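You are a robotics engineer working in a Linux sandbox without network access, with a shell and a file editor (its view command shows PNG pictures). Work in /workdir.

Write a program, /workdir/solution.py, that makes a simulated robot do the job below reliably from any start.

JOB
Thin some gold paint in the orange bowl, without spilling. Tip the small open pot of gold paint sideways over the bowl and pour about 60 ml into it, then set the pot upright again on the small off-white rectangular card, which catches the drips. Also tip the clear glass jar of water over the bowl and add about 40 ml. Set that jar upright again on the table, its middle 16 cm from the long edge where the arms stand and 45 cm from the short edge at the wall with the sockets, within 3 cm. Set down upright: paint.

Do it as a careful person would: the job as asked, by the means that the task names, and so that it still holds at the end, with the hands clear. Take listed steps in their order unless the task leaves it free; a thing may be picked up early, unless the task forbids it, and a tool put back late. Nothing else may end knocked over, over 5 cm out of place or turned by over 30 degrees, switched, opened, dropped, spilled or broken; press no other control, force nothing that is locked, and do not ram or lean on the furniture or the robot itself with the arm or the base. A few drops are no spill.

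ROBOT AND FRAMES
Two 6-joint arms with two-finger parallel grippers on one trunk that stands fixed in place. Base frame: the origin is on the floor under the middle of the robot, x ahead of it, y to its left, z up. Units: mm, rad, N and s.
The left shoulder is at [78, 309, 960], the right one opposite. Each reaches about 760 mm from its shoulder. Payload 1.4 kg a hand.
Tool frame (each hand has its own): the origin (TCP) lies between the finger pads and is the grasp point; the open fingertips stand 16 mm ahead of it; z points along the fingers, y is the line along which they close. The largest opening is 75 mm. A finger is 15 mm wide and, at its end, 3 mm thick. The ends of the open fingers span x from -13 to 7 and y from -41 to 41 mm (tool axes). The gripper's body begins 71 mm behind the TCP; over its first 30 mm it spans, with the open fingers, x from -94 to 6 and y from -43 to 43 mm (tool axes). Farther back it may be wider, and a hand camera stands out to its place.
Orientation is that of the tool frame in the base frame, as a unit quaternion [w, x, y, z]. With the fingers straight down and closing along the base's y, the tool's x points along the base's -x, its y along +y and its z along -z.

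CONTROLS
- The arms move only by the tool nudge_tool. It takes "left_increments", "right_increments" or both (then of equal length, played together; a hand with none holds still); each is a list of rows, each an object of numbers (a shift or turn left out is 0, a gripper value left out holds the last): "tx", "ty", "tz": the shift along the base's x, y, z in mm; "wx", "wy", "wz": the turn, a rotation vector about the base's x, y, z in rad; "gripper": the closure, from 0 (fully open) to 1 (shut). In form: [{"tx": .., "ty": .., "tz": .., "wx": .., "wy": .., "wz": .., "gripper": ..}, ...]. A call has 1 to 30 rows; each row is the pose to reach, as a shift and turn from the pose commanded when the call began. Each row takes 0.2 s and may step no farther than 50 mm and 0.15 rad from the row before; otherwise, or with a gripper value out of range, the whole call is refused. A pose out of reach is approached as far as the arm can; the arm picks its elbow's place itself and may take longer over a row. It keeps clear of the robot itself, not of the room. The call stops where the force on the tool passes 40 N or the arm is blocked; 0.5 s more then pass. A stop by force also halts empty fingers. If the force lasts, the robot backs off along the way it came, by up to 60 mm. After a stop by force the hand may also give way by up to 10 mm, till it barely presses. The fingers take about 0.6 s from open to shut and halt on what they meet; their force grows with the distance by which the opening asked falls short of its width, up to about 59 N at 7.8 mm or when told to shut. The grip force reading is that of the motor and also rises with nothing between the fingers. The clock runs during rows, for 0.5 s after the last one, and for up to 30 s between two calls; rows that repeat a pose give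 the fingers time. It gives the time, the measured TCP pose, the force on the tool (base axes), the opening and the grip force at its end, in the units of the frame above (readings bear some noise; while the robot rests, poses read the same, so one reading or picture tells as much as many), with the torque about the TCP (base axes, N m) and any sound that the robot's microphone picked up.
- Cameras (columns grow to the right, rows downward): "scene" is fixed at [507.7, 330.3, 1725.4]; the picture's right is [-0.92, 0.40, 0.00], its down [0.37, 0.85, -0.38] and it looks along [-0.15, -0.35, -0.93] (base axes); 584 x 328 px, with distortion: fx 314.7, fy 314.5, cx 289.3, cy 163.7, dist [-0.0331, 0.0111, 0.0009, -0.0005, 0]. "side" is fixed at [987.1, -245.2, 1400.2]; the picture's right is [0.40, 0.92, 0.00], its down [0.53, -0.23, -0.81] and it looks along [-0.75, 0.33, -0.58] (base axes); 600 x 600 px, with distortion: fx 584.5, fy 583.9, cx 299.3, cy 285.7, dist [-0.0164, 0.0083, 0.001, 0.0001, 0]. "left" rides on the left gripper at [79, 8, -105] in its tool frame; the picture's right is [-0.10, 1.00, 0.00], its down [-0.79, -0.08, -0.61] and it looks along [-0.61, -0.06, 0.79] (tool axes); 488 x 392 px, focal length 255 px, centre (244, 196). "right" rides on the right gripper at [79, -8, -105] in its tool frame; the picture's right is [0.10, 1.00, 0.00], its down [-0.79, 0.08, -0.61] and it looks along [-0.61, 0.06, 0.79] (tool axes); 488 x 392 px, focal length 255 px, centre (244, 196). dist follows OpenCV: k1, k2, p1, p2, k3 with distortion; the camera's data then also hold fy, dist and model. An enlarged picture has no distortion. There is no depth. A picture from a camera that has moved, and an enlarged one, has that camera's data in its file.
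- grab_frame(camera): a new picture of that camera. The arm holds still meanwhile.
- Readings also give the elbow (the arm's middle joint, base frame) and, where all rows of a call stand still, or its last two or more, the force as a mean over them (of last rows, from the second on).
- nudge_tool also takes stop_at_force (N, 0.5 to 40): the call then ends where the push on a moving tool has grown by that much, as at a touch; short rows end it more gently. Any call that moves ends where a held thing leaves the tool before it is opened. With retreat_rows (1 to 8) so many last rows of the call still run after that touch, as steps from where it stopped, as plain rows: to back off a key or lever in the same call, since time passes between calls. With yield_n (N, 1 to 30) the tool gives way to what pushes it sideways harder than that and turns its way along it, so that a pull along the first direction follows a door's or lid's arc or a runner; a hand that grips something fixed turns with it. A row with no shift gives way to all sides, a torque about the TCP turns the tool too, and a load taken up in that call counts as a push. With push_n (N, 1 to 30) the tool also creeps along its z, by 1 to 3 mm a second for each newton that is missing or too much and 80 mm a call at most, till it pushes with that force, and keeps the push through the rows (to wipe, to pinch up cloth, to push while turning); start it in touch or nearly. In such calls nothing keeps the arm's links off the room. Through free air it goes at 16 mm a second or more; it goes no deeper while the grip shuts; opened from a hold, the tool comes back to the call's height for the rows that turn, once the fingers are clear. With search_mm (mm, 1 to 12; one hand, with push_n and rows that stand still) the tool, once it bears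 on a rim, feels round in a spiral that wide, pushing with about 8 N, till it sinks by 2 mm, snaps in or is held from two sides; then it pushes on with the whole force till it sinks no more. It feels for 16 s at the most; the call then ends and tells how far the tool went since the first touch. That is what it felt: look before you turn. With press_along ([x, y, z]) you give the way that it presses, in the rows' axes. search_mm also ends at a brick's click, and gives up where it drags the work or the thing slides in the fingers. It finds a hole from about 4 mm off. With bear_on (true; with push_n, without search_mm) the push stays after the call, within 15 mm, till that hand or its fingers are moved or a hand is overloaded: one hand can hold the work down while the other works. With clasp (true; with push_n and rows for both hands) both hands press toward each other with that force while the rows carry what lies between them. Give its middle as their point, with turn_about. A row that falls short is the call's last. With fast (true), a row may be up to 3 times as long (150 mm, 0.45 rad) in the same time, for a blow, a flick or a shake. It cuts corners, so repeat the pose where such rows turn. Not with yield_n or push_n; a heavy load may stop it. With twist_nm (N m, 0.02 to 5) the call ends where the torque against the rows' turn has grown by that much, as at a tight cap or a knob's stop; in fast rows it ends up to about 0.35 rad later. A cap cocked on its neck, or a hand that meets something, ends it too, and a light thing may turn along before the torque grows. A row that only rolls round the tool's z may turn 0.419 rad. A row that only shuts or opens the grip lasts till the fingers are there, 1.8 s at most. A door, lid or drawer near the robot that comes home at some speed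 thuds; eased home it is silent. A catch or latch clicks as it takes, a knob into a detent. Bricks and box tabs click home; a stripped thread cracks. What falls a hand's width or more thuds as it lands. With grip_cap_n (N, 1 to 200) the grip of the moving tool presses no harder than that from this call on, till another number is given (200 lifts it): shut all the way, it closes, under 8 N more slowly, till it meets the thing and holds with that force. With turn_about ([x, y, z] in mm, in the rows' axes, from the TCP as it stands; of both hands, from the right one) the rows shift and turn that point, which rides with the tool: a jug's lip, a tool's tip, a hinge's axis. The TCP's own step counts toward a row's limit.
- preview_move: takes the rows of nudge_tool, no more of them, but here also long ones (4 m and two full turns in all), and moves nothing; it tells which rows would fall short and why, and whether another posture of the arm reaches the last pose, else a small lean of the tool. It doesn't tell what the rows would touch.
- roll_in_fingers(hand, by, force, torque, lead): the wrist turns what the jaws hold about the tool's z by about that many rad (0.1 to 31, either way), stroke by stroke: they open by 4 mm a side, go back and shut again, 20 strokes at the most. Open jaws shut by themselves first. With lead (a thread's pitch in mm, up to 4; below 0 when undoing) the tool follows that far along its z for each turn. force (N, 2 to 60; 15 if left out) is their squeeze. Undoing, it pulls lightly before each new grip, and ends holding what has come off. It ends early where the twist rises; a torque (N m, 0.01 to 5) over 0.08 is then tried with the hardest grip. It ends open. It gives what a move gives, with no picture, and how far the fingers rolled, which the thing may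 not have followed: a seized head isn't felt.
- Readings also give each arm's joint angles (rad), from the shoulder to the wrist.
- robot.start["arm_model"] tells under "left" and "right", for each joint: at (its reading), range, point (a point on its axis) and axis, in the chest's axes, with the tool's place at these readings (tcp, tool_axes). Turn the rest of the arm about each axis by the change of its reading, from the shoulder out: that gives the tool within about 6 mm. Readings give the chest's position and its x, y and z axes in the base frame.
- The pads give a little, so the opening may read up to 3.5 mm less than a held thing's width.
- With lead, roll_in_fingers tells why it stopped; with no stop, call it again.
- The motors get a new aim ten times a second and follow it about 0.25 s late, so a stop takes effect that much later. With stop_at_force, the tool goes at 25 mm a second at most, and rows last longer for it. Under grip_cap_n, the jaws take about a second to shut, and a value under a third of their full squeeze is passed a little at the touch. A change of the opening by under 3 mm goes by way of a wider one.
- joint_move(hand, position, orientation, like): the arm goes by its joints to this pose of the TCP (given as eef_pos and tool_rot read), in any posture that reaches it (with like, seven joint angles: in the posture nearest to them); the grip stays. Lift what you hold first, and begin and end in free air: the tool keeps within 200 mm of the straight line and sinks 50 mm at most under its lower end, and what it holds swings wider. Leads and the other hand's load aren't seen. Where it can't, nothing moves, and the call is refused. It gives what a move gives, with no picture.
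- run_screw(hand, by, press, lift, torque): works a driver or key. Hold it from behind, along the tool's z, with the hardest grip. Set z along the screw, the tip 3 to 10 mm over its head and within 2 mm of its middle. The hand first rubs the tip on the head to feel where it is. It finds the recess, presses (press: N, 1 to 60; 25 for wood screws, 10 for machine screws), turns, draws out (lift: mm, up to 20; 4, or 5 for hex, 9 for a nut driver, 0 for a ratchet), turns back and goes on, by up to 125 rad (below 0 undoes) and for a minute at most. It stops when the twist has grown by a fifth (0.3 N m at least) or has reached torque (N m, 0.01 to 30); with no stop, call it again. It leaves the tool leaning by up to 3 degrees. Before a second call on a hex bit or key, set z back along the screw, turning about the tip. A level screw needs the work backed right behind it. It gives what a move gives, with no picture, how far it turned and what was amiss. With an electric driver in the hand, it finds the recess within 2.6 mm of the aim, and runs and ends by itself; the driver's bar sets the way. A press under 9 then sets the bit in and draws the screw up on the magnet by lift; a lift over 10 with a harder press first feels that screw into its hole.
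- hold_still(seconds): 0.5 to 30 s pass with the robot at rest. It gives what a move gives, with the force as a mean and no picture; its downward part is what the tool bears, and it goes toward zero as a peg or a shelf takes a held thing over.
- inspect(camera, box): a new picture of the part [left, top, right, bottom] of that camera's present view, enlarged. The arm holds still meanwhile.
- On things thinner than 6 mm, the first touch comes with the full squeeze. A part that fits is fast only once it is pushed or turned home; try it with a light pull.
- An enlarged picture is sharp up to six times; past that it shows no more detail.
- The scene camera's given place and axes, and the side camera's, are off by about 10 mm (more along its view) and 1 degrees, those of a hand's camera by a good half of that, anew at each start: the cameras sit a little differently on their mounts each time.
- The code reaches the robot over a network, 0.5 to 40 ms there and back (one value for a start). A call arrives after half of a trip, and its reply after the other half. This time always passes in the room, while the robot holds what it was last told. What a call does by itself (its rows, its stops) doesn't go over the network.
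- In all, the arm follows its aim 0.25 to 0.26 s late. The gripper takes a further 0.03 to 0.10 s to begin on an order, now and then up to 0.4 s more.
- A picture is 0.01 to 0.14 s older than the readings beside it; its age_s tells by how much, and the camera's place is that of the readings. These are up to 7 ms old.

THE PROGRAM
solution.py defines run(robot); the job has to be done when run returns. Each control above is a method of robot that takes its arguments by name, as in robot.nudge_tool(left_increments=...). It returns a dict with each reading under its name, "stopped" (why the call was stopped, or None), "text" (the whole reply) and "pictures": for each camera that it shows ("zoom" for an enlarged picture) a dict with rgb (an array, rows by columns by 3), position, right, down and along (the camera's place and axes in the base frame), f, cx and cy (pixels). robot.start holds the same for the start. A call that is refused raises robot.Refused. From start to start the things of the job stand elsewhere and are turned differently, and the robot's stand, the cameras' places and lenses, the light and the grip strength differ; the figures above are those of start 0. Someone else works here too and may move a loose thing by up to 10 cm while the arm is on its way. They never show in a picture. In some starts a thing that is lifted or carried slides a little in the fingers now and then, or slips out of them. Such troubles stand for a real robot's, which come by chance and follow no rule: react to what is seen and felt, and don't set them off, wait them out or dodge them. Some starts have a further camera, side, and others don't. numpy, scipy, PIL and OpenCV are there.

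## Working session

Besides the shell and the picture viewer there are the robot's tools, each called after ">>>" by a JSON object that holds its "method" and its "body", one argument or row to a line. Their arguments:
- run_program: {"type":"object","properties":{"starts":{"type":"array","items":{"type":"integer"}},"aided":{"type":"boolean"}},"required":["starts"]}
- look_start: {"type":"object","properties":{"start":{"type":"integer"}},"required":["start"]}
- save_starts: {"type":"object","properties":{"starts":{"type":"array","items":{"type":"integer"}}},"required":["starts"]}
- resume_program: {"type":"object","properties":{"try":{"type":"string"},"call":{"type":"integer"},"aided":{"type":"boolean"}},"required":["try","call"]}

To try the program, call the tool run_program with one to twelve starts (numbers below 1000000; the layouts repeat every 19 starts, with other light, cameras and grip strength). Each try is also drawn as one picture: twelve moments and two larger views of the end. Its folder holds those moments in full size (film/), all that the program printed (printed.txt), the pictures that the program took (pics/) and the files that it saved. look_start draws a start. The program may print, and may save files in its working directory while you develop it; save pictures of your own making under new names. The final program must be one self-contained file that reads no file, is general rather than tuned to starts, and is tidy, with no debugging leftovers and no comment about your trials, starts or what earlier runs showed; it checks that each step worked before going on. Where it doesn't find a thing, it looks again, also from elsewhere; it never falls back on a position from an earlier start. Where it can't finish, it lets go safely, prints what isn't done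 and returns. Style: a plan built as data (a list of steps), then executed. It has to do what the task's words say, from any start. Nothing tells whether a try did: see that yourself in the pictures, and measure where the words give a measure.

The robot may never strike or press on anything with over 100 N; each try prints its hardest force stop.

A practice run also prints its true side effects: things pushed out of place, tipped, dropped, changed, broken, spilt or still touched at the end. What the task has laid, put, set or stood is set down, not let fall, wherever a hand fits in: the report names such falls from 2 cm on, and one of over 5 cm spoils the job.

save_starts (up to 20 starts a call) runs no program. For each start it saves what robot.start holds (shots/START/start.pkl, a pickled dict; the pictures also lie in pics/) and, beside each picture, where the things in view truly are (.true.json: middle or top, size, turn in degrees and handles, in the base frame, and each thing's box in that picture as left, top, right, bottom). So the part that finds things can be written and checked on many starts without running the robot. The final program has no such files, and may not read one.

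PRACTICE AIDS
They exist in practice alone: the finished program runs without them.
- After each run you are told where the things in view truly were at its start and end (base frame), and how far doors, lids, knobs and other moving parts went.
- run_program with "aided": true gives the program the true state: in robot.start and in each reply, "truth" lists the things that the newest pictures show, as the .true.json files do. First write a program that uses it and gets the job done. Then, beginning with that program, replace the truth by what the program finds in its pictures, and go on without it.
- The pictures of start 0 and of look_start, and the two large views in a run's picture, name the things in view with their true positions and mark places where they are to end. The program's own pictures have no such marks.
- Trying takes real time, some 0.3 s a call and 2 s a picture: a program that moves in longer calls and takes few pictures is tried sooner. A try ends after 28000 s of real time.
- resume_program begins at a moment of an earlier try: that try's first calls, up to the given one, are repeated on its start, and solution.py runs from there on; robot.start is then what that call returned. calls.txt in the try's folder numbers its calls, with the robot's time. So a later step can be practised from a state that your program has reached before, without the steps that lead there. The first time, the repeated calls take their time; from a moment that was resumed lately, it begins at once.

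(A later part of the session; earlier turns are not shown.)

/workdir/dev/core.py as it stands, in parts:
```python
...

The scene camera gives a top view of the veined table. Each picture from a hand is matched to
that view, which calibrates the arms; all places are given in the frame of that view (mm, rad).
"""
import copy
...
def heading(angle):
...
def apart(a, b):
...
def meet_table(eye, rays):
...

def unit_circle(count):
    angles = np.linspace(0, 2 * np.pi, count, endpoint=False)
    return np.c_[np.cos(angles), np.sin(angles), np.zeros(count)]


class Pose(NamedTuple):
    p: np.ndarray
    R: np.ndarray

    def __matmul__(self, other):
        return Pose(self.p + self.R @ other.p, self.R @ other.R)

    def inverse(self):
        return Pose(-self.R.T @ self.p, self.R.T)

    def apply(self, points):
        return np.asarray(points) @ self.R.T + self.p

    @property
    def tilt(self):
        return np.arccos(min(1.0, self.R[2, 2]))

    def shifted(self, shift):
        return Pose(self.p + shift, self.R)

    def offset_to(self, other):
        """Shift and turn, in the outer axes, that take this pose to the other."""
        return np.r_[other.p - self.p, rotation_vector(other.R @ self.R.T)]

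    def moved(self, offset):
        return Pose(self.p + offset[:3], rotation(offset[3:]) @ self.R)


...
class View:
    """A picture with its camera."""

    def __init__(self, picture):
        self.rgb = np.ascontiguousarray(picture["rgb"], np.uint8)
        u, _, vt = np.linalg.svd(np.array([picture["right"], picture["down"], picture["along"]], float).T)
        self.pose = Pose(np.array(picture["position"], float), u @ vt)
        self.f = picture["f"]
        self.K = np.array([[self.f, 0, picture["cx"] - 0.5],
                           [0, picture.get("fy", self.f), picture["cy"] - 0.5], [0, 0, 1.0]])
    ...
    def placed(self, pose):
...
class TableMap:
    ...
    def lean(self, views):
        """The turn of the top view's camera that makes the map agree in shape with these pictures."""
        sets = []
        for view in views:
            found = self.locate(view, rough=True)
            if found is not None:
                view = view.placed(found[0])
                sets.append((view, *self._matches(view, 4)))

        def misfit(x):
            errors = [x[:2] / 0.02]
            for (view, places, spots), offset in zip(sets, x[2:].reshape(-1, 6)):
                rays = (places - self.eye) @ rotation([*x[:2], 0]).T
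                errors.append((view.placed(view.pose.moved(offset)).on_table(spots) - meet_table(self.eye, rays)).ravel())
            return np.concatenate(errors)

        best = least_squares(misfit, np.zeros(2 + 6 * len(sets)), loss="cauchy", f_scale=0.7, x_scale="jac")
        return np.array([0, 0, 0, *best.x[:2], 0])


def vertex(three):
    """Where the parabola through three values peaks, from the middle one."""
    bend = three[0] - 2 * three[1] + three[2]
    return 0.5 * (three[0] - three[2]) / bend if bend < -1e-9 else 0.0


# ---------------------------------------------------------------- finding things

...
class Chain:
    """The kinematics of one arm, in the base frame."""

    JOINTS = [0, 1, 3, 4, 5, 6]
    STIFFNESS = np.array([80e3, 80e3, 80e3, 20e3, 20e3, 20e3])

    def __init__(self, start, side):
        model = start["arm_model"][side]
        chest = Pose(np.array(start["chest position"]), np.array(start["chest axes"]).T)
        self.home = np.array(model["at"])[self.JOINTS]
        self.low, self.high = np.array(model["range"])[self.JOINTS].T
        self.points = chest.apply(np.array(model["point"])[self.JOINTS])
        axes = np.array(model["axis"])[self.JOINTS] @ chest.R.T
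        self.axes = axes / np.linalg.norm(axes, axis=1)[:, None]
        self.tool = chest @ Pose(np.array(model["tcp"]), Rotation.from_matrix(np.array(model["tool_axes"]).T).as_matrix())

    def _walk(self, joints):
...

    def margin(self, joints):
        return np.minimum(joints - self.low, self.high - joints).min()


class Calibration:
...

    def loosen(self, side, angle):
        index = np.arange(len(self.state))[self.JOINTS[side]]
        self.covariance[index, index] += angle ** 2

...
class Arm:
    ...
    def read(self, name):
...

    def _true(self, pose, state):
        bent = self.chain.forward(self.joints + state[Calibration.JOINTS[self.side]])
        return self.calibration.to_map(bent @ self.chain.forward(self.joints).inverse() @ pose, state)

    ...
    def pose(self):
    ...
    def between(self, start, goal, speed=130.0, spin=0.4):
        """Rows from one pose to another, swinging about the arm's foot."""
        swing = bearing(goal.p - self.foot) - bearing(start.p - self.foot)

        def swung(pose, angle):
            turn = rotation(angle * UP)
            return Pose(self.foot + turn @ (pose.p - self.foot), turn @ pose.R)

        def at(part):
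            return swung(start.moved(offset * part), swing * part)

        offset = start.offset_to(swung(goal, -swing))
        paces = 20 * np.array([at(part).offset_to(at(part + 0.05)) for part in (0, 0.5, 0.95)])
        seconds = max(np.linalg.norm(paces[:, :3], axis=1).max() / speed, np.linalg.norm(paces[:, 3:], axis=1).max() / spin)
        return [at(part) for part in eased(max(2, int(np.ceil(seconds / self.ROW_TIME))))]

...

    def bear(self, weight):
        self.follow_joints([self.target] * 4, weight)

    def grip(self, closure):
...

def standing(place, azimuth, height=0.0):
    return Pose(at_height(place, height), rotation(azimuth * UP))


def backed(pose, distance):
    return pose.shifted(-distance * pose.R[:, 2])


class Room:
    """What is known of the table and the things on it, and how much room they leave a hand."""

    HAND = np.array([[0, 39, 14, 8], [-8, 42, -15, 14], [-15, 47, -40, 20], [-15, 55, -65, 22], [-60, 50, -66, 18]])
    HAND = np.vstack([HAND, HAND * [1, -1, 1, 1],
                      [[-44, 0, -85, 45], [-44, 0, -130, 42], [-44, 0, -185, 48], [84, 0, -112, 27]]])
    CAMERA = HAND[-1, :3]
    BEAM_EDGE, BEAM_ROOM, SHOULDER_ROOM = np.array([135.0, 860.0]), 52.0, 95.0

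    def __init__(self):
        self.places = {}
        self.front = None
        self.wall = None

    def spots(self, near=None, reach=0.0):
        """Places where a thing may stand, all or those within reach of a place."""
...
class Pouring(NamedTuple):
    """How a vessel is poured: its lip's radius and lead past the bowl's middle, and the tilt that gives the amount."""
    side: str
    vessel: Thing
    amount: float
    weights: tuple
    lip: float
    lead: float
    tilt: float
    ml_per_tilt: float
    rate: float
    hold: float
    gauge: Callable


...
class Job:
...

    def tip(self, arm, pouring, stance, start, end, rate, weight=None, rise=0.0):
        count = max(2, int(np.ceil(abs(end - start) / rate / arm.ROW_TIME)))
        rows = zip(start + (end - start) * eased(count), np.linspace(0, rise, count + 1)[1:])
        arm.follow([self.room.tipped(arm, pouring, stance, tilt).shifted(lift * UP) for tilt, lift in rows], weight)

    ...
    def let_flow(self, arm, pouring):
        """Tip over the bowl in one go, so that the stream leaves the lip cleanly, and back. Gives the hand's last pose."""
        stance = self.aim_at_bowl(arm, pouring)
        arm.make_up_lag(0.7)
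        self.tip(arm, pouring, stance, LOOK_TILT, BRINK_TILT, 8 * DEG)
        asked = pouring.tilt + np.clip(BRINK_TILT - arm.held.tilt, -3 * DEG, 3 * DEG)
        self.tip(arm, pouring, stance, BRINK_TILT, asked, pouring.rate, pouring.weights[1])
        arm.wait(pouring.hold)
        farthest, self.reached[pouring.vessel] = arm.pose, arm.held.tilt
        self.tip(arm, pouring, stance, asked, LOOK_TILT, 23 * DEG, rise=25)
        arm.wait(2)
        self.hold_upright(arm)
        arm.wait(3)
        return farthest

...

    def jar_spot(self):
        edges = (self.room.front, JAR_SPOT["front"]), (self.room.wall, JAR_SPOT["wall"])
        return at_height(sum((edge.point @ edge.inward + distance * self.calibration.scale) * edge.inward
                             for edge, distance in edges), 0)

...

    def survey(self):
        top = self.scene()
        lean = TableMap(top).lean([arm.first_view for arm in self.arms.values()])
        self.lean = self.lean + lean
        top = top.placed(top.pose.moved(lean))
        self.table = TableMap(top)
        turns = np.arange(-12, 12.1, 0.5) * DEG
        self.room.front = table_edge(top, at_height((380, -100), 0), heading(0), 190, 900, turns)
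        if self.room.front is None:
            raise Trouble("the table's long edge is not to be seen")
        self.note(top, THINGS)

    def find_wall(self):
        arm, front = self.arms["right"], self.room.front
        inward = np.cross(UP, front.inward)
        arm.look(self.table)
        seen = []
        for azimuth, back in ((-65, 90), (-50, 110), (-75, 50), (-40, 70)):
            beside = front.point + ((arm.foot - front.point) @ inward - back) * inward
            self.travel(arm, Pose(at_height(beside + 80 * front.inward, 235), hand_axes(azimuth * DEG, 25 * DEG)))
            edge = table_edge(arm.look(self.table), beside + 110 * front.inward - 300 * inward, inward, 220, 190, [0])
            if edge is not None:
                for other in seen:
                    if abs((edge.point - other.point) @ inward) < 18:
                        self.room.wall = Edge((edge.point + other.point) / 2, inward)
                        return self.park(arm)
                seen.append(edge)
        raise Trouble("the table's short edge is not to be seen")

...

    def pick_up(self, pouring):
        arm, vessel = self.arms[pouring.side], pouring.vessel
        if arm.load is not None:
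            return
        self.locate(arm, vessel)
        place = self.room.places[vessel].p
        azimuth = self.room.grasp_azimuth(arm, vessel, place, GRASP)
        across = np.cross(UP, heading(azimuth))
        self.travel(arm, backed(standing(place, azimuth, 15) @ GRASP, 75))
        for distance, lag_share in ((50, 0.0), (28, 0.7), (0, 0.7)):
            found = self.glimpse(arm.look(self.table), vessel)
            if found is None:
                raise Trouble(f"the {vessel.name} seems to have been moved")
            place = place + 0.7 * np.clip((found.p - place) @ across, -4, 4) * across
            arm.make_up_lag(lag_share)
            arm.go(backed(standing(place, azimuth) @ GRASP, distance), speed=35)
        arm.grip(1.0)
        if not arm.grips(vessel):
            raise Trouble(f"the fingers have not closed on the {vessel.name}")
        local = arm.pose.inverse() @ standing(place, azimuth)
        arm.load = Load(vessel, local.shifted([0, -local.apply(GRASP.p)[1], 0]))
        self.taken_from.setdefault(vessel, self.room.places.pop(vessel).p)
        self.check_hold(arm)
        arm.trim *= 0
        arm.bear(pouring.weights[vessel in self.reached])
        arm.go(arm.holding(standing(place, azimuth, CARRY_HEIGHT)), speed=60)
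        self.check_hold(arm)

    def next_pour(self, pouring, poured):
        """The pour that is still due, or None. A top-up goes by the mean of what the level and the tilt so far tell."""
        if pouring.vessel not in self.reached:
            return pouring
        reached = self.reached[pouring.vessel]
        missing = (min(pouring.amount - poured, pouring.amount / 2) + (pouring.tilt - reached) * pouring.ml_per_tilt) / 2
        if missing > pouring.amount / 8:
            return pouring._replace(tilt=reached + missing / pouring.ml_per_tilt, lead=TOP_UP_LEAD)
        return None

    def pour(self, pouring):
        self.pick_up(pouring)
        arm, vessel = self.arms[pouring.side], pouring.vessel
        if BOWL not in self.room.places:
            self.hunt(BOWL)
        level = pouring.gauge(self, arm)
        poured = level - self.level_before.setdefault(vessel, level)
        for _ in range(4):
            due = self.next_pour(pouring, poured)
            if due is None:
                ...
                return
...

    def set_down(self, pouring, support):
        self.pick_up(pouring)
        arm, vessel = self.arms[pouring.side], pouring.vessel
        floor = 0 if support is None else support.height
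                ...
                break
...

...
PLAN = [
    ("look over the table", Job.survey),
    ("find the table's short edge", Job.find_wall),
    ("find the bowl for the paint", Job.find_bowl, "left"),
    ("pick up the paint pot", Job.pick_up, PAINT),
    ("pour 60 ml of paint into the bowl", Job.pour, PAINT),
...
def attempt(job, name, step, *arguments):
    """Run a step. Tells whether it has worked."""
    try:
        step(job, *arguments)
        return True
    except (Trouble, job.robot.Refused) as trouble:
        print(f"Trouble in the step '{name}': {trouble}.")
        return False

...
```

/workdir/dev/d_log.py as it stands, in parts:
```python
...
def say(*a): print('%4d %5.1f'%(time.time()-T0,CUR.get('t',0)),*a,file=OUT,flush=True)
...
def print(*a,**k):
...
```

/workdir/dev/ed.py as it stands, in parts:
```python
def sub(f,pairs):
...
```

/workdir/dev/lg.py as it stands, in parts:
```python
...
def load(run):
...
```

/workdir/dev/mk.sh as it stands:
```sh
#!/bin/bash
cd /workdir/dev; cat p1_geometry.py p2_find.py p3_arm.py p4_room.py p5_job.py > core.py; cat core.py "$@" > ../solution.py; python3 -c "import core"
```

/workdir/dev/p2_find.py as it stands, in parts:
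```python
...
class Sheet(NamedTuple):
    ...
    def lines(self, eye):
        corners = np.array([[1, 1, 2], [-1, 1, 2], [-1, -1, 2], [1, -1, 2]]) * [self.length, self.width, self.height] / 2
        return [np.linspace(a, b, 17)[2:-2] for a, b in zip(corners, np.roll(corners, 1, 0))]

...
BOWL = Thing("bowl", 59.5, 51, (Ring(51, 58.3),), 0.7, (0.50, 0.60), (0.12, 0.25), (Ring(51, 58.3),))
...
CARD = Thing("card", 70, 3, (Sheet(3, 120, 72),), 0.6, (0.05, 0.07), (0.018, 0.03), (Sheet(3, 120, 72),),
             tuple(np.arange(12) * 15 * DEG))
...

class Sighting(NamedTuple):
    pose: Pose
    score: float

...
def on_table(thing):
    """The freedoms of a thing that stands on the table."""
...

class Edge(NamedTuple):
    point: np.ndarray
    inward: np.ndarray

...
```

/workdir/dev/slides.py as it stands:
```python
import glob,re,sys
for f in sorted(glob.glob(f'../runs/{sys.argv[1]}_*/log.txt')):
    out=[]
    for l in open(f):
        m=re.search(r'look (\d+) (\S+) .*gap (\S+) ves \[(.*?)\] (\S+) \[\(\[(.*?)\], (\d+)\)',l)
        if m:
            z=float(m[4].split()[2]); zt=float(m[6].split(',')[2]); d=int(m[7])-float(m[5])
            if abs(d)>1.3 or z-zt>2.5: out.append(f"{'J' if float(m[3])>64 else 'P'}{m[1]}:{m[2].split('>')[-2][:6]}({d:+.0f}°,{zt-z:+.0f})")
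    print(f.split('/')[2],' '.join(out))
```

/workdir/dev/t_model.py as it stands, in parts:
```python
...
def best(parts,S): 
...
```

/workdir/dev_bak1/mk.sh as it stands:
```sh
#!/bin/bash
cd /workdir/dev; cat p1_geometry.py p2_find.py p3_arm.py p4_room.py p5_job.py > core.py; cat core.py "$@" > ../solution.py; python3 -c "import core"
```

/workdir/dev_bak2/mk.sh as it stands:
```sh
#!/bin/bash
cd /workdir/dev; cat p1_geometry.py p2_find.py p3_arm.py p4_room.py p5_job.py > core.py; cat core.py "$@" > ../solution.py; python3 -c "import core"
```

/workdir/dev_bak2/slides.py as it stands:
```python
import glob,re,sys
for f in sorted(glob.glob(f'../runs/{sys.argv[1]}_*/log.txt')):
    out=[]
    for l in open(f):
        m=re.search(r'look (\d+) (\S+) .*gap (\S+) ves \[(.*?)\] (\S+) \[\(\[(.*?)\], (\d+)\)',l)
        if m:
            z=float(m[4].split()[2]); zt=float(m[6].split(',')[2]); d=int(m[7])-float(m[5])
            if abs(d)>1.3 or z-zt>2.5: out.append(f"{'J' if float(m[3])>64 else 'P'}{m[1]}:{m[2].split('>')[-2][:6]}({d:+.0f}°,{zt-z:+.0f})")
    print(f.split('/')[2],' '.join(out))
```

```bash
cd /workdir/dev; grep -B9 -A14 "STOPPED" ../runs/020_start137/log.txt | cut -c1-210; echo; grep -B9 -A16 "slipped" ../runs/020_start140/log.txt | cut -c1-210; echo; grep -B6 -A10 "STOPPED" ../runs/018_start52/log.txt | cut -c1-210 | head -30
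```

```text
 224  86.7   fit glimpse ['paint pot'] 21 [2.  2.6 0. ] 0.82
 228  89.6   move l 5 [390.  65. 813.] err [-1.4  0.2  0.1] lat -1.0 [-0.1  0.2 -0.1] F [-2.4, 2.9, 1.0] 74.7
 231  89.6 look 10 pick_up 7 True gap 74.7
 231  89.6   fit glimpse ['paint pot'] 21 [-1.8  0.3  0. ] 0.72
 236  93.1   move l 6 [401.  47. 795.] err [0.1 0.4 1.3] lat 0.4 [-0.   0.2 -0.1] F [-3.3, 2.1, 1.1] 74.7
 239  94.5   grip 1.0 57.5 50.0 [402.6  46.8 795.9]
 242  94.5 look 11 pick_up>check_hold 8 True gap 57.5 ves [402.2  47.5 792.9] 0.0 [([393.0, 48.0, 793.0], 0)]
 246  94.5   SLIDE drop -1.0 turn 0.5 tilt 0.5 z 793.9
 249  97.6   move l 4 [403.  47. 796.] err [ 1.9 -0.3  2.5] lat 1.2 [-0.2 -0.1 -0. ] F [0.7, 0.1, -2.4] 57.5
 252  99.7 STOPPED nudge_tool stopped in row 8 (left hand): the held thing left the tool; the commanded pose is now the measured one " 74.9\nright_grasp_force: 0.0\nright_joint angles: [-0.627, -0.136, 0.0, 1.8
 252  99.7 PRINT Trouble in the step 'pick up the paint pot': the left arm stopped short: stopped in row 8 (left hand): the held thing left the tool; the commanded pose is now the measured one.
 252  99.7 RECOVER
 256 102.0   move l 4 [410.  41. 882.] err [ 0.5 -0.3  0.4] lat 0.2 [-0.1 -0.1  0. ] F [-0.2, 0.1, 1.2] 0.1
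 258 103.7   grip 0.0 75.3 0.1 [410.3  41.3 882.1]
 263 106.5   move l 11 [376.  86. 928.] err [ 1.8 -1.1 -1.7] lat 0.7 [ 0.4 -0.1  0.4] F [3.2, -1.3, 0.1] 75.3
 268 110.1   move l 9 [351.  76. 938.] err [-2.   1.9 -1.7] lat 0.3 [-0.2  0.3 -0. ] F [-3.2, 3.0, -0.8] 75.3
 272 110.1 look 13 pick_up>locate>look_down 9 True gap 75.3
 272 110.1   fit spot ['paint pot'] 21 [-15.8  12.4   0. ] 0.64
 272 110.1   fit spot ['paint pot'] 12 [-3.9  0.9  0. ] 0.64
 272 110.1   fit spot ['paint pot'] 12 [-6.  -2.8  0. ] 0.19
 272 110.1   fit spot ['paint pot'] 12 [12.  11.8  0. ] 0.19
 272 110.1   fit spot ['paint pot'] 12 [-3.4  0.2  0. ] -0.02
 272 110.1   azimuth -44 radial -36
 279 116.0   move l 8 [356.  91. 858.] err [-0.5 -1.3 -0.9] lat -1.3 [0.5 0.4 0.1] F [1.7, -1.4, 1.3] 75.3
--
 884 261.3   fit glimpse ['water jar'] 21 [-1.5 -2.5  0. ] 0.54
 887 264.5   move r 5 [ 361. -299.  813.] err [ 0.9 -1.1 -0.2] lat 0.0 [-0.1 -0.3 -0.4] F [0.0, 1.4, 2.0] 74.9
 889 264.5 look 43 pick_up 11 True gap 74.9
 889 264.5   fit glimpse ['water jar'] 21 [ 0.8 -1.1  0. ] 0.27
 892 267.6   move r 5 [ 372. -313.  794.] err [-1.2 -0.4  0. ] lat -1.2 [-0.1 -0.2  0.1] F [-1.0, 0.7, 2.3] 74.9
 894 268.7   grip 1.0 71.0 50.1 [ 372.4 -313.1  793.7]
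 896 268.7 look 44 pick_up>check_hold 12 True gap 71.0 ves [ 372.6 -313.5  795. ] 0.0 [([367.0, -307.0, 795.0], 0)]
 899 268.7   SLIDE drop -1.6 turn -0.5 tilt 0.5 z 796.6
 901 271.5   move r 4 [ 373. -315.  795.] err [-0.5 -1.8  0.4] lat -1.5 [-0.1  0.  -0.1] F [-3.1, 0.4, -1.6] 71.0
 910 274.0 STOPPED nudge_tool stopped in row 8 (right hand): the held thing left the tool; the commanded pose is now the measured one "p: 0.1\nright_grasp_force: 38.9\nright_joint angles: [0.255, -0.058, 0.0, 2
 910 274.0 PRINT Trouble in the step 'pick up the water jar': the right arm stopped short: stopped in row 8 (right hand): the held thing left the tool; the commanded pose is now the measured one.
 910 274.0 RECOVER
 916 277.3   move r 4 [ 378. -315.  874.] err [1.1 0.3 0.6] lat 1.1 [ 0.1 -0.4  0. ] F [1.6, 1.2, 1.3] 0.1
 918 278.8   grip 0.0 74.9 0.0 [ 378.3 -315.   873.6]
 921 281.6   move r 11 [ 341. -272.  919.] err [-0.5 -0.1 -2.6] lat -0.7 [ 0.2  0.6 -0.1] F [1.1, -0.1, -0.7] 74.9
 927 285.6   move r 15 [ 336. -304.  949.] err [-1.4  1.2 -0.1] lat 1.0 [-0.1 -0.1  0.1] F [-5.9, 1.7, -2.9] 74.9
 930 285.6 look 46 pick_up>locate>look_down 13 True gap 74.9
 930 285.6   fit spot ['water jar'] 21 [-1.7  1.7  0. ] 0.56
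 931 285.6   azimuth -42 radial -2
 938 292.0   move r 13 [ 338. -275.  861.] err [1.  0.4 2.1] lat 1.1 [ 0.6 -0.3  0.2] F [1.0, 1.2, 1.5] 74.9
 941 292.0 look 47 pick_up 14 True gap 74.9
 941 292.0   fit glimpse ['water jar'] 21 [ 2.6 -4.2  0. ] 0.42
 945 295.7   move r 7 [ 352. -288.  831.] err [2.7 1.3 3.9] lat 3.0 [ 0.2 -0.7  0. ] F [-0.7, 1.0, 2.4] 74.9
 949 295.7 look 48 pick_up 15 True gap 74.9

 714 239.6   fit glimpse ['water jar'] 21 [1.7 0.4 0. ] 0.47
 720 243.3   move r 6 [ 332. -355.  794.] err [ 1.1 -0.5 -0.1] lat 0.7 [-0.2 -0.3 -0.2] F [0.9, 1.3, 2.0] 74.9
 723 244.6   grip 1.0 70.9 56.8 [ 331.5 -354.2  793.4]
 727 244.6 look 38 pick_up>check_hold 11 True gap 70.9 ves [ 331.2 -354.9  795. ] 0.0 [([335.0, -357.0, 795.0], 0)]
 732 244.6   SLIDE drop -0.4 turn -0.5 tilt 0.5 z 795.4
 736 247.6   move r 4 [ 331. -355.  794.] err [ 0.7 -0.1  0.1] lat 0.6 [-0.2 -0.2 -0. ] F [1.0, 0.9, -3.7] 70.9
 742 249.7   move r 8 [ 329. -353.  868.] err [-2.1  0.8 -5.2] lat -1.2 [ 0.1  1.6 -0. ] F [0.1, -0.7, -5.7] 71.5
 745 249.7 look 40 pick_up>check_hold 12 True gap 71.5 ves [ 329.1 -353.8  869.7] 1.5 [([330.0, -353.0, 837.0], 2)]
 751 249.7   SLIDE drop 32.0 turn -0.0 tilt 1.5 z 837.7
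 751 249.7 PRINT Trouble in the step 'pick up the water jar': the water jar has slipped in the fingers.
 751 249.7 RECOVER
 760 255.3   move r 5 [ 325. -353.  900.] err [-3.1  0.1 -4.8] lat -2.5 [0.3 1.3 0. ] F [-0.4, -0.7, -4.7] 71.5
 761 255.3   azimuth -59 radial -11
 765 256.9   move r 3 [ 331. -353.  857.] err [0.8 2.  2.2] lat 1.7 [0.4 0.2 0.2] F [-2.6, -0.9, 0.2] 71.5
 769 258.7   move r 6 [ 330. -353.  838.] err [-0.6  1.2  1.4] lat 0.1 [0.2 0.2 0.4] F [0.5, 0.1, 0.3] 71.5
 774 260.1   move r 4 [ 331. -353.  825.] err [0.6 1.4 0.7] lat 1.2 [0.3 0.  0.3] F [1.4, 0.4, 0.2] 71.5
 777 261.4   move r 4 [ 331. -354.  825.] err [ 0.2  0.7 -0.3] lat 0.5 [ 0.3 -0.2  0. ] F [-0.8, 0.7, 3.0] 71.5
 779 262.5   grip 0.0 75.2 0.2 [ 330.6 -353.7  824.9]
 784 265.3   move r 11 [ 299. -305.  870.] err [-2.8 -0.1 -4.4] lat -2.4 [ 0.2  1.1 -0. ] F [0.1, -1.1, -2.2] 75.2
 793 270.1   move r 19 [ 290. -337.  948.] err [-0.6 -0.  -0.6] lat -0.1 [-0.3  0.  -0.1] F [-0.2, 1.0, -0.4] 75.2
 796 270.1 look 42 pick_up>locate>look_down 13 True gap 75.2
 796 270.1   fit spot ['water jar'] 21 [-2.8  5.2  0. ] 0.72
 797 270.1   azimuth -58 radial -10
 807 276.4   move r 15 [ 301. -300.  860.] err [2.  0.5 1.3] lat 1.9 [0.6 0.1 0.3] F [0.4, -0.5, 1.3] 75.2
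 810 276.4 look 43 pick_up 14 True gap 75.2
 810 276.4   fit glimpse ['water jar'] 21 [ 1.9 -4.   0. ] 0.52

 237  77.2   fit glimpse ['paint pot'] 21 [-1.5 -1.1  0. ] 0.58
 241  81.0   move l 6 [433. 209. 793.] err [-0.7  0.3 -0.4] lat -0.0 [0.  0.2 0. ] F [-3.4, 0.3, 1.7] 75.0
 242  82.8   grip 1.0 57.9 58.9 [434.9 208.9 794.1]
 246  82.8 look 9 pick_up>check_hold 6 True gap 57.9 ves [433.8 209.5 793. ] 0.0 [([428.0, 213.0, 793.0], 0)]
 250  82.8   SLIDE drop 0.6 turn 0.5 tilt 0.5 z 792.4
 252  86.0   move l 4 [435. 210. 795.] err [1.7 0.7 1.3] lat 1.3 [-0.  -0.2  0.1] F [0.2, 0.0, -5.2] 57.9
 264  89.0 STOPPED nudge_tool stopped in row 8 (left hand): the held thing left the tool; the commanded pose is now the measured one " 75.2\nright_grasp_force: 0.1\nright_joint angles: [-0.677, -0.11, 0.0, 1.73
 264  89.0 PRINT Trouble in the step 'pick up the paint pot': the left arm stopped short: stopped in row 8 (left hand): the held thing left the tool; the commanded pose is now the measured one.
 264  89.0 RECOVER
 278  91.4   move l 4 [443. 208. 883.] err [ 1.3 -0.2  1.1] lat 0.3 [-0.1 -0.4 -0. ] F [-2.1, 0.5, 1.5] 0.0
 280  92.9   grip 0.0 74.9 0.1 [442.5 207.5 883.2]
 282  95.8   move l 11 [392. 227. 933.] err [ 2.5 -0.7  1.5] lat 0.4 [-0.2 -0.2  0.4] F [2.1, -0.8, 0.5] 74.9
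 288  99.2   move l 9 [376. 216. 941.] err [-0.9  0.2  0.7] lat -0.0 [-0.3 -0.2 -0.4] F [-2.8, 2.0, -1.6] 74.9
 291  99.2 look 11 pick_up>locate>look_down 7 True gap 74.9
 291  99.2   fit spot ['paint pot'] 21 [-10.1   4.7   0. ] 0.21
 291  99.2   fit spot ['paint pot'] 12 [-1.7 -9.2  0. ] 0.0
 291  99.2   fit spot ['paint pot'] 12 [12.   7.5  0. ] 0.01
```

```bash
cd /workdir/dev; ./mk.sh; awk 'length>120 {print FILENAME": "FNR": "length}' p?_*.py; python3 - <<'EOF'
import ast,re,collections
src=open('core.py').read(); tree=ast.parse(src)
names=collections.Counter(re.findall(r'[A-Za-z_]\w*',src))
for n in ast.walk(tree):
    if isinstance(n,(ast.FunctionDef,ast.ClassDef)) and names[n.name]<2: print('unused def',n.name)
    if isinstance(n,ast.Name) and isinstance(n.ctx,ast.Store) and names[n.id]<2: print('unused',n.id)
    if isinstance(n,ast.Attribute) and isinstance(n.ctx,ast.Store) and names[n.attr]<2: print('unused attr',n.attr)
    if isinstance(n,ast.FunctionDef):
        used={m.id for m in ast.walk(n) if isinstance(m,ast.Name) and isinstance(m.ctx,ast.Load)}
        for a in n.args.args:
            if a.arg not in used and a.arg!='self': print('unused arg',n.name,a.arg)
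        for m in ast.walk(n):
            if isinstance(m,ast.Name) and isinstance(m.ctx,ast.Store) and m.id not in used and m.id!='_': print('unused local',n.name,m.id)
EOF
grep -n -B3 -A2 "^# -----" core.py | cat -A | cut -c1-90
```

```text
p1_geometry.py: 275: 122
p2_find.py: 38: 121
p3_arm.py: 18: 122
p3_arm.py: 225: 124
p5_job.py: 178: 123
p5_job.py: 283: 121
unused def __matmul__
unused arg lines eye
20-    """A step did not work."""$
21-$
22-$
23:# ---------------------------------------------------------------- geometry$
24-$
25-def rotation(vector):$
--$
93-    return 0.5 - 0.5 * np.cos(np.pi * np.arange(1, count + 1) / count)$
94-$
95-$
96:# ---------------------------------------------------------------- pictures$
97-$
98-class View:$
--$
285-    return 0.5 * (three[0] - three[2]) / bend if bend < -1e-9 else 0.0$
286-$
287-$
288:# ---------------------------------------------------------------- finding things$
289-$
290-class Ring(NamedTuple):$
--$
528-            best, edge = scores.max(), Edge(near + depths[scores.argmax() + strip] * n
529-    return edge$
530-$
531:# ---------------------------------------------------------------- the arms$
532-$
533-class Chain:$
--$
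845-$
846-$
847-$
848:# ---------------------------------------------------------------- choosing poses$
849-$
850-GRASP = Pose(44 * UP, hand_axes(0, 48 * DEG))$
--$
987-        return self.choose(arm, options, (BOWL,))$
988-$
989-$
990:# ---------------------------------------------------------------- the job$
991-$
992-class Pouring(NamedTuple):$
```

```bash
cd /workdir/dev; cat > e7.py <<'EOF'
from ed import sub
sub('p1_geometry.py',[
('''The scene camera gives a top view of the veined table. Each picture from a hand is matched to
that view, which calibrates the arms; all places are given in the frame of that view (mm, rad).
''','''The job is the list of steps in PLAN, at the end of this file. The scene camera gives a top view of
the veined table. Each picture from a hand is matched to that view, which calibrates the arms; all
places are given in the frame of that view (mm, rad). A vessel's tilt sets how much it pours, and
the liquid's level is then read to check the amount.
'''),
("""                errors.append((view.placed(view.pose.moved(offset)).on_table(spots) - meet_table(self.eye, rays)).ravel())
""","""                seen = view.placed(view.pose.moved(offset)).on_table(spots)
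                errors.append((seen - meet_table(self.eye, rays)).ravel())
"""),
("""class Pose(NamedTuple):
    p:""",'''class Pose(NamedTuple):
    """A position and a rotation matrix."""
    p:'''),
("""def unit_circle(count):""",'''def vertex(three):
    """Where the parabola through three values peaks, from the middle one."""
    bend = three[0] - 2 * three[1] + three[2]
    return 0.5 * (three[0] - three[2]) / bend if bend < -1e-9 else 0.0


def unit_circle(count):'''),
('''        return np.array([0, 0, 0, *best.x[:2], 0])


def vertex(three):
    """Where the parabola through three values peaks, from the middle one."""
    bend = three[0] - 2 * three[1] + three[2]
    return 0.5 * (three[0] - three[2]) / bend if bend < -1e-9 else 0.0
''','''        return np.array([0, 0, 0, *best.x[:2], 0])
'''),
('''    """A picture with its camera."""''','''    """A picture with its camera, and a mask of the pixels that are free of the robot's own hand."""'''),
])
sub('p2_find.py',[
("""        corners = np.array([[1, 1, 2], [-1, 1, 2], [-1, -1, 2], [1, -1, 2]]) * [self.length, self.width, self.height] / 2
""","""        reach = [self.length / 2, self.width / 2, self.height]
        corners = np.array([[1, 1, 1], [-1, 1, 1], [-1, -1, 1], [1, -1, 1]]) * reach
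"""),
("""class Sighting(NamedTuple):
""",'''class Sighting(NamedTuple):
    """A thing's pose, and how well a picture bears it out."""
'''),
("""class Edge(NamedTuple):
""",'''class Edge(NamedTuple):
    """An edge of the table: a point on it, and the direction from it onto the table."""
'''),
])
s=open('p3_arm.py').read(); open('p3_arm.py','w').write('\n'+s.rstrip('\n')+'\n')
sub('p3_arm.py',[
("""        self.tool = chest @ Pose(np.array(model["tcp"]), Rotation.from_matrix(np.array(model["tool_axes"]).T).as_matrix())
""","""        tool_axes = Rotation.from_matrix(np.array(model["tool_axes"]).T).as_matrix()
        self.tool = chest @ Pose(np.array(model["tcp"]), tool_axes)
"""),
("""        paces = 20 * np.array([at(part).offset_to(at(part + 0.05)) for part in (0, 0.5, 0.95)])
        seconds = max(np.linalg.norm(paces[:, :3], axis=1).max() / speed, np.linalg.norm(paces[:, 3:], axis=1).max() / spin)
""","""        paces = 20 * np.array([at(part).offset_to(at(part + 0.05)) for part in (0, 0.5, 0.95)])
        seconds = (np.linalg.norm(paces.reshape(-1, 2, 3), axis=2) / (speed, spin)).max()
"""),
('''    """The kinematics of one arm, in the base frame."""''','''    """The kinematics of one arm's six moving joints, in the base frame."""'''),
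("""    def margin(self, joints):
""",'''    def margin(self, joints):
        """How far the joints are from their ends, at the least."""
'''),
("""    def loosen(self, side, angle):
""",'''    def loosen(self, side, angle):
        """Allow for an arm's offsets to have changed, as they do with posture and load."""
'''),
("""    def _true(self, pose, state):
""",'''    def _true(self, pose, state):
        """Where on the map a pose that is read at the hand truly lies, by this state of the calibration."""
'''),
("""    def bear(self, weight):
""",'''    def bear(self, weight):
        """Stay in place, allowing for this weight in the hand from now on."""
'''),
])
sub('p4_room.py',[
("""    HAND = np.array([[0, 39""","""    # Balls that cover the hand, each a centre in the tool's frame and a radius; the last one is the camera.
    HAND = np.array([[0, 39"""),
("""    BEAM_EDGE, BEAM_ROOM""","""    # The beam that carries the arms: x and z of its upper front edge, and the room that the camera needs there.
    BEAM_EDGE, BEAM_ROOM"""),
("""def backed(pose, distance):
""",'''def backed(pose, distance):
    """The tool's pose drawn back along its fingers."""
'''),
("""def standing(place, azimuth, height=0.0):
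""",'''def standing(place, azimuth, height=0.0):
    """The pose of an upright vessel, turned to the azimuth from which the hand takes it."""
'''),
])
sub('p5_job.py',[
('''    """How a vessel is poured: its lip's radius and lead past the bowl's middle, and the tilt that gives the amount."""
    side: str
    vessel: Thing
    amount: float
    weights: tuple
    lip: float
    lead: float
    tilt: float
    ml_per_tilt: float
    rate: float
    hold: float
    gauge: Callable
''','''    """How a vessel is poured."""
    side: str
    vessel: Thing
    amount: float       # ml
    weights: tuple      # N, before and after the pour
    lip: float          # the mouth's radius
    lead: float         # how far the lip is held past the bowl's middle
    tilt: float         # the tilt that lets the amount out
    ml_per_tilt: float
    rate: float         # rad/s of tipping
    hold: float         # s at the full tilt
    gauge: Callable     # reads a level, in ml, that rises by what is poured
'''),
('''"""Tip over the bowl in one go, so that the stream leaves the lip cleanly, and back. Gives the hand's last pose."""''',
 '''"""Tip in one go, so that the stream leaves the lip cleanly, and back. Gives the hand's farthest pose."""'''),
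("""        missing = (min(pouring.amount - poured, pouring.amount / 2) + (pouring.tilt - reached) * pouring.ml_per_tilt) / 2
""","""        by_level = min(pouring.amount - poured, pouring.amount / 2)
        by_tilt = (pouring.tilt - reached) * pouring.ml_per_tilt
        missing = (by_level + by_tilt) / 2
"""),
("""    def tip(self, arm, pouring, stance, start, end, rate, weight=None, rise=0.0):
""",'''    def tip(self, arm, pouring, stance, start, end, rate, weight=None, rise=0.0):
        """Take the held vessel from one tilt to another, with its lip over the bowl."""
'''),
("""    def jar_spot(self):
""",'''    def jar_spot(self):
        """The place for the jar, measured from the table's two edges."""
'''),
("""    def survey(self):
""",'''    def survey(self):
        """Map the table, and find its long edge and the things on it."""
'''),
("""    def find_wall(self):
""",'''    def find_wall(self):
        """Find the table's short edge with the right hand's camera; two views must agree."""
'''),
("""    def pick_up(self, pouring):
""",'''    def pick_up(self, pouring):
        """Take the vessel from the side, watching it on the way, unless it is held already."""
'''),
("""    def pour(self, pouring):
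""",'''    def pour(self, pouring):
        """Pour, read the level, and top up while too much is missing."""
'''),
("""    def set_down(self, pouring, support):
""",'''    def set_down(self, pouring, support):
        """Stand the vessel on the support, or without one on the jar's spot, and look where it has come to stand."""
'''),
('''    """Run a step. Tells whether it has worked."""
    try:
        step(job, *arguments)
        return True
    except (Trouble, job.robot.Refused) as trouble:
''','''    """Run a step. Tells whether it has worked; a picture or a pose that defeats the sums counts as trouble too."""
    try:
        step(job, *arguments)
        return True
    except (Trouble, job.robot.Refused, ArithmeticError, LookupError, ValueError, cv2.error) as trouble:
'''),
])
EOF
python3 e7.py; ./mk.sh; awk 'length>120 {print FILENAME": "FNR": "length}' p?_*.py; grep -n -B3 -A2 "^# -----" core.py | cut -c1-70 | sed -n 15,45p
cat >> x_moved.py <<'EOF'
EOF
cat > x_moved2.py <<'EOF'
def shove(j,thing,lo=25):
    rng=np.random.default_rng()
    for _ in range(200):
        d=rng.uniform(lo,100)*heading(rng.uniform(0,6.28)); p=j.room.places[thing].p+d
        if all(apart(p,q.p)>t.radius+thing.radius+10 for t,q in j.room.places.items() if t is not thing) and 50<(p-j.room.front.point)@j.room.front.inward<230: break
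    j.room.places[thing]=j.room.places[thing].shifted(d); say('PRINT shoved belief of',thing.name,d)
PLAN.insert(9,("shove bowl",lambda j:shove(j,BOWL,60)))
PLAN.insert(5,("shove card",lambda j:shove(j,CARD)))
EOF
./mk.sh d_log.py x_content.py x_moved2.py
```

```text
289-        return np.array([0, 0, 0, *best.x[:2], 0])
290-
291-
292:# ----------------------------------------------------------------
293-
294-class Ring(NamedTuple):
--
536-    return edge
537-
538-
539:# ----------------------------------------------------------------
540-
541-class Chain:
--
857-    return np.array([columns[top].mean() + u - 30, rows.min() + v 
858-
859-
860:# ----------------------------------------------------------------
861-
862-GRASP = Pose(44 * UP, hand_axes(0, 48 * DEG))
--
1003-        return self.choose(arm, options, (BOWL,))
1004-
1005-
1006:# ---------------------------------------------------------------
1007-
1008-class Pouring(NamedTuple):
```

>>> {"method": "run_program", "body": {
  "starts": [142,143,144,145],
  "aided": true
}}

```text
start 142: the program ran to its end; ended at 300 s after 135 calls; force stops 0; side effects: none; picture: runs/021_start142/film.png
truly, at the start (base frame, mm): poster paint jar middle [614.0, 76.0, 793.0], turned 120.0 degrees; bead bowl middle [469.0, -35.0, 775.0], turned -104.0 degrees; cardboard gift tag middle [573.0, 246.0, 751.0], turned 39.0 degrees; rinsing jar middle [450.0, -288.0, 795.0], turned -113.0 degrees; craft table front top [495.0, 70.0, 750.0], turned -90.0 degrees; lid middle [430.0, 220.0, 757.0], turned -90.0 degrees
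truly, at the end (base frame, mm): poster paint jar middle [573.0, 246.0, 795.0], turned 135.0 degrees; bead bowl middle [469.0, -35.0, 775.0], turned -104.0 degrees; cardboard gift tag middle [573.0, 246.0, 751.0], turned 39.0 degrees; rinsing jar middle [531.0, -233.0, 795.0], turned -107.0 degrees; craft table front top [495.0, 70.0, 750.0], turned -90.0 degrees; lid middle [430.0, 220.0, 757.0], turned -90.0 degrees
truly, parts that move: socket switch turns from 0 (shut) to 16 (open) degrees: 0 at the start, 0 to 0 on the way, 0 at the end; glue gun trigger turns from 0 (shut) to 16 (open) degrees: -0 at the start, -0 to -0 on the way, -0 at the end; glue gun stand turns from 0 (shut) to 135 (open) degrees: -0 at the start, -0 to -0 on the way, -0 at the end; glue gun switch slides from 0 (shut) to 9 (open) mm: -0 at the start, -0 to -0 on the way, -0 at the end
The level shows about 62 ml poured from the paint pot.
Trouble in the step 'pour 40 ml of water into the bowl': the bowl seems to have been moved.
The level shows about 43 ml poured from the water jar.
Done.

start 143: the program ran to its end; ended at 307 s after 135 calls; force stops 0; side effects: none; picture: runs/021_start143/film.png
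truly, at the start (base frame, mm): poster paint jar middle [490.0, 86.0, 793.0], turned -13.0 degrees; bead bowl middle [455.0, -57.0, 775.0], turned 94.0 degrees; cardboard gift tag middle [523.0, 226.0, 751.0], turned 65.0 degrees; rinsing jar middle [415.0, -302.0, 795.0], turned 11.0 degrees; craft table front top [445.0, 70.0, 750.0], turned -90.0 degrees; lid middle [380.0, 220.0, 757.0], turned -90.0 degrees
truly, at the end (base frame, mm): poster paint jar middle [524.0, 225.0, 795.0], turned 12.0 degrees; bead bowl middle [455.0, -57.0, 775.0], turned 94.0 degrees; cardboard gift tag middle [523.0, 226.0, 751.0], turned 65.0 degrees; rinsing jar middle [480.0, -234.0, 795.0], turned 37.0 degrees; craft table front top [445.0, 70.0, 750.0], turned -90.0 degrees; lid middle [380.0, 220.0, 757.0], turned -90.0 degrees; socket switch middle [652.0, -658.0, 920.0], turned to 0.0 degrees (shut 0.0, open 16.0)
truly, parts that move: socket switch turns from 0 (shut) to 16 (open) degrees: 0 at the start, 0 to 0 on the way, 0 at the end; glue gun switch slides from 0 (shut) to 9 (open) mm: -0 at the start, -0 to -0 on the way, -0 at the end; glue gun trigger turns from 0 (shut) to 16 (open) degrees: -0 at the start, -0 to -0 on the way, -0 at the end; glue gun stand turns from 0 (shut) to 135 (open) degrees: -0 at the start, -0 to -0 on the way, -0 at the end
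The level shows about 66 ml poured from the paint pot.
Trouble in the step 'pour 40 ml of water into the bowl': the bowl seems to have been moved.
The level shows about 42 ml poured from the water jar.
Done.

start 144: the program ran to its end; ended at 338 s after 146 calls; force stops 0; side effects: none; picture: runs/021_start144/film.png
truly, at the start (base frame, mm): poster paint jar middle [434.0, 92.0, 793.0], turned -142.0 degrees; bead bowl middle [482.0, -56.0, 775.0], turned 152.0 degrees; cardboard gift tag middle [429.0, 326.0, 751.0], turned -114.0 degrees; rinsing jar middle [326.0, -276.0, 795.0], turned -68.0 degrees; craft table front top [395.0, 70.0, 750.0], turned -90.0 degrees; lid middle [330.0, 220.0, 757.0], turned -90.0 degrees; glue gun stand middle [643.0, -143.0, 766.0], turned to -0.0 degrees (shut 0.0, open 135.0); loaded glue stick middle [703.0, -237.0, 868.0], turned 124.0 degrees; glue gun middle [681.0, -204.0, 778.0], turned 124.0 degrees; plain cardboard petal middle [604.0, 575.0, 751.0], turned -76.0 degrees
truly, at the end (base frame, mm): poster paint jar middle [432.0, 326.0, 795.0], turned -102.0 degrees; bead bowl middle [482.0, -56.0, 775.0], turned 152.0 degrees; cardboard gift tag middle [429.0, 326.0, 751.0], turned -114.0 degrees; rinsing jar middle [435.0, -233.0, 795.0], turned -119.0 degrees; craft table front top [395.0, 70.0, 750.0], turned -90.0 degrees; socket switch middle [602.0, -658.0, 920.0], turned to 0.0 degrees (shut 0.0, open 16.0); lid middle [330.0, 220.0, 757.0], turned -90.0 degrees
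truly, parts that move: glue gun stand turns from 0 (shut) to 135 (open) degrees: -0 at the start, -0 to -0 on the way, -0 at the end; socket switch turns from 0 (shut) to 16 (open) degrees: 0 at the start, 0 to 0 on the way, 0 at the end; glue gun switch slides from 0 (shut) to 9 (open) mm: -0 at the start, -0 to -0 on the way, -0 at the end; glue gun trigger turns from 0 (shut) to 16 (open) degrees: -0 at the start, -0 to -0 on the way, -0 at the end
The level shows about 68 ml poured from the paint pot.
Trouble in the step 'pour 40 ml of water into the bowl': the bowl seems to have been moved.
The level shows about 38 ml poured from the water jar.
Done.

start 145: the program ran to its end; ended at 378 s after 155 calls; force stops 0; side effects: none; picture: runs/021_start145/film.png
truly, at the start (base frame, mm): poster paint jar middle [497.0, 146.0, 793.0], turned 43.0 degrees; bead bowl middle [499.0, 17.0, 775.0], turned 103.0 degrees; cardboard gift tag middle [388.0, 380.0, 751.0], turned -124.0 degrees; rinsing jar middle [359.0, -168.0, 795.0], turned -95.0 degrees; craft table front top [395.0, 120.0, 750.0], turned -90.0 degrees; lid middle [330.0, 270.0, 757.0], turned -90.0 degrees; glue gun stand middle [643.0, -93.0, 766.0], turned to -0.0 degrees (shut 0.0, open 135.0); loaded glue stick middle [703.0, -187.0, 868.0], turned 124.0 degrees; glue gun middle [681.0, -154.0, 778.0], turned 124.0 degrees; glue gun trigger middle [689.0, -167.0, 794.0], turned to -0.0 degrees (shut 0.0, open 16.0)
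truly, at the end (base frame, mm): poster paint jar middle [390.0, 383.0, 795.0], turned 132.0 degrees; bead bowl middle [499.0, 17.0, 775.0], turned 103.0 degrees; cardboard gift tag middle [388.0, 380.0, 751.0], turned -124.0 degrees; rinsing jar middle [430.0, -185.0, 795.0], turned -125.0 degrees; craft table front top [395.0, 120.0, 750.0], turned -90.0 degrees; lid middle [330.0, 270.0, 757.0], turned -90.0 degrees; socket switch middle [602.0, -608.0, 920.0], turned to 0.0 degrees (shut 0.0, open 16.0)
truly, parts that move: glue gun stand turns from 0 (shut) to 135 (open) degrees: -0 at the start, -0 to -0 on the way, -0 at the end; glue gun trigger turns from 0 (shut) to 16 (open) degrees: -0 at the start, -0 to -0 on the way, -0 at the end; socket switch turns from 0 (shut) to 16 (open) degrees: 0 at the start, 0 to 0 on the way, 0 at the end; glue gun switch slides from 0 (shut) to 9 (open) mm: -0 at the start, -0 to -0 on the way, -0 at the end
The level shows about 57 ml poured from the paint pot.
Trouble in the step 'pour 40 ml of water into the bowl': the bowl seems to have been moved.
The level shows about 42 ml poured from the water jar.
Done.
```

```bash
cd /workdir/dev; for s in 142 143 144 145; do echo == $s; grep -E "POURED|stance|PRINT|HUNT|STOPPED|SOUND|RECOVER|glimpse \['card" ../runs/021_start$s/log.txt | cut -c1-150; grep SLIDE ../runs/021_start$s/log.txt | awk '{printf "%s/%s ", $5,$7}'; echo; done; python3 slides.py 021; python3 t_pl2.py 020 021
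```

```text
== 142
 266  91.2   stance [-14.8  45. ] radial -39
 361 124.1   POURED paint pot asked 81.2 got 80.6
 376 127.0 PRINT The level shows about 62 ml poured from the paint pot.
 376 127.0 PRINT shoved belief of card [ 7.2 73.2  0. ]
 393 132.0   fit glimpse ['card'] 21 [-21.6   7.5   0. ] 0.55
 393 132.0 HUNT card
 508 170.2   fit glimpse ['card'] 21 [-1.  -0.2  0. ] 0.89
 606 229.6 PRINT shoved belief of bowl [ 87.4 -23.6   0. ]
 613 229.6   stance [50.3 45. ] radial 26
 640 241.8 PRINT Trouble in the step 'pour 40 ml of water into the bowl': the bowl seems to have been moved.
 640 241.8 RECOVER
 664 247.9   stance [45.1 45. ] radial 33
 787 274.8   POURED water jar asked 69.1 got 68.9
 797 274.8 PRINT The level shows about 43 ml poured from the water jar.
 853 300.4 PRINT Done.
-0.2/0.5 -0.0/0.0 -0.0/0.0 -0.2/0.0 0.2/0.0 -0.2/0.0 -0.0/0.0 -0.0/0.0 -0.8/-0.0 -0.0/-0.5 -0.0/-0.0 0.2/0.5 -0.0/0.0 0.2/0.0 -0.2/0.0 -0.0/0.0 
== 143
 263  90.9   stance [-67. -45.] radial -43
 367 126.2   POURED paint pot asked 81.2 got 81.3
 380 129.1 PRINT The level shows about 66 ml poured from the paint pot.
 380 129.1 PRINT shoved belief of card [-84.1   4.7   0. ]
 402 135.9   fit glimpse ['card'] 21 [-7.5 -2.8  0. ] 0.42
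 402 135.9 HUNT card
 513 174.8   fit glimpse ['card'] 21 [-1.2  0.6  0. ] 0.87
 616 235.9 PRINT shoved belief of bowl [71.5 -2.6  0. ]
 622 235.9   stance [51. 45.] radial 27
 656 247.6 PRINT Trouble in the step 'pour 40 ml of water into the bowl': the bowl seems to have been moved.
 656 247.6 RECOVER
 684 254.6   stance [43.4 45. ] radial 31
 787 281.7   POURED water jar asked 69.1 got 68.7
 795 281.7 PRINT The level shows about 42 ml poured from the water jar.
 849 307.2 PRINT Done.
-1.2/0.5 -0.0/-0.0 -0.0/-0.0 -0.0/-0.0 -0.0/-0.0 -0.2/-0.0 -0.0/-0.0 -0.0/-0.0 -2.0/-0.5 -0.0/0.0 0.2/0.0 -0.2/0.0 -0.0/0.0 -0.0/0.0 -0.0/0.0 -0.0/0.0 
== 144
 272  92.2   stance [-5.1 45. ] radial -41
 389 126.5   POURED paint pot asked 81.2 got 81.0
 405 129.7 PRINT The level shows about 68 ml poured from the paint pot.
 405 129.7 PRINT shoved belief of card [ 48.6 -31.5   0. ]
 424 135.4   fit glimpse ['card'] 21 [20.6 15.2  0. ] 0.42
 424 135.4 HUNT card
 526 173.4   fit glimpse ['card'] 21 [-0.8  0.4  0. ] 0.9
 629 232.5 PRINT shoved belief of bowl [-26.9 -91.6   0. ]
 637 232.5   stance [ 21.2 -45. ] radial 21
 670 242.6 PRINT Trouble in the step 'pour 40 ml of water into the bowl': the bowl seems to have been moved.
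 670 242.6 RECOVER
 692 249.8 HUNT bowl
 800 252.7   stance [  6.5 -45. ] radial 30
 965 312.7   POURED water jar asked 69.1 got 68.5
 976 312.7 PRINT The level shows about 38 ml poured from the water jar.
1026 337.8 PRINT Done.
-0.0/0.5 -0.0/-0.0 1.4/2.0 -1.0/6.5 1.4/-0.0 -0.2/-0.0 -0.0/-0.0 -0.0/-0.0 -0.4/-0.0 -0.0/-0.0 -0.0/-0.0 -0.0/0.5 9.8/6.5 -0.0/-0.0 0.2/0.5 -0.0/-0.5 
== 145
 258  91.6   stance [-8.4 45. ] radial -32
 345 125.0   POURED paint pot asked 81.2 got 81.0
 360 127.9 PRINT The level shows about 57 ml poured from the paint pot.
 360 127.9 PRINT shoved belief of card [  7.7 -81.2   0. ]
 377 133.6   fit glimpse ['card'] 21 [ 2.7 21.3  0. ] 0.28
 377 133.6 HUNT card
 534 194.8   fit glimpse ['card'] 21 [ -3.8 -10.    0. ] 0.65
 638 256.6 PRINT shoved belief of bowl [ -3.3 -82.5   0. ]
 646 256.6   stance [ 14.8 -45. ] radial 27
 674 268.2 PRINT Trouble in the step 'pour 40 ml of water into the bowl': the bowl seems to have been moved.
 674 268.2 RECOVER
 697 275.4 HUNT bowl
 832 322.2   stance [ 10.5 -45. ] radial 35
 953 351.6   POURED water jar asked 69.1 got 68.7
 961 351.6 PRINT The level shows about 42 ml poured from the water jar.
1013 378.4 PRINT Done.
-1.0/0.5 -0.0/0.0 -0.0/0.0 -0.0/0.0 -0.0/0.0 -0.0/0.0 -0.2/0.0 -0.2/0.0 -1.4/-0.5 0.2/0.0 -0.0/0.0 -0.2/0.5 -0.0/-0.0 -0.2/-0.5 0.2/-0.0 0.2/-0.0 
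021_start142 
021_start143 J34:pick_u(-0°,-3) J36:gauge_(-0°,-3) J38:aim_at(-0°,-3) J40:gauge_(-0°,-3)
021_start144 P13:gauge_(+2°,-2) J41:gauge_(+3°,-8)
021_start145 P11:pick_u(-0°,-3) P13:gauge_(+1°,-3) P15:aim_at(-0°,-4) P17:gauge_(+0°,-3) P25:set_do(-0°,-3) J37:pick_u(-1°,-3) J41:aim_at(-0°,-3) J45:gauge_(+0°,-5) J49:gauge_(+0°,-3)
```

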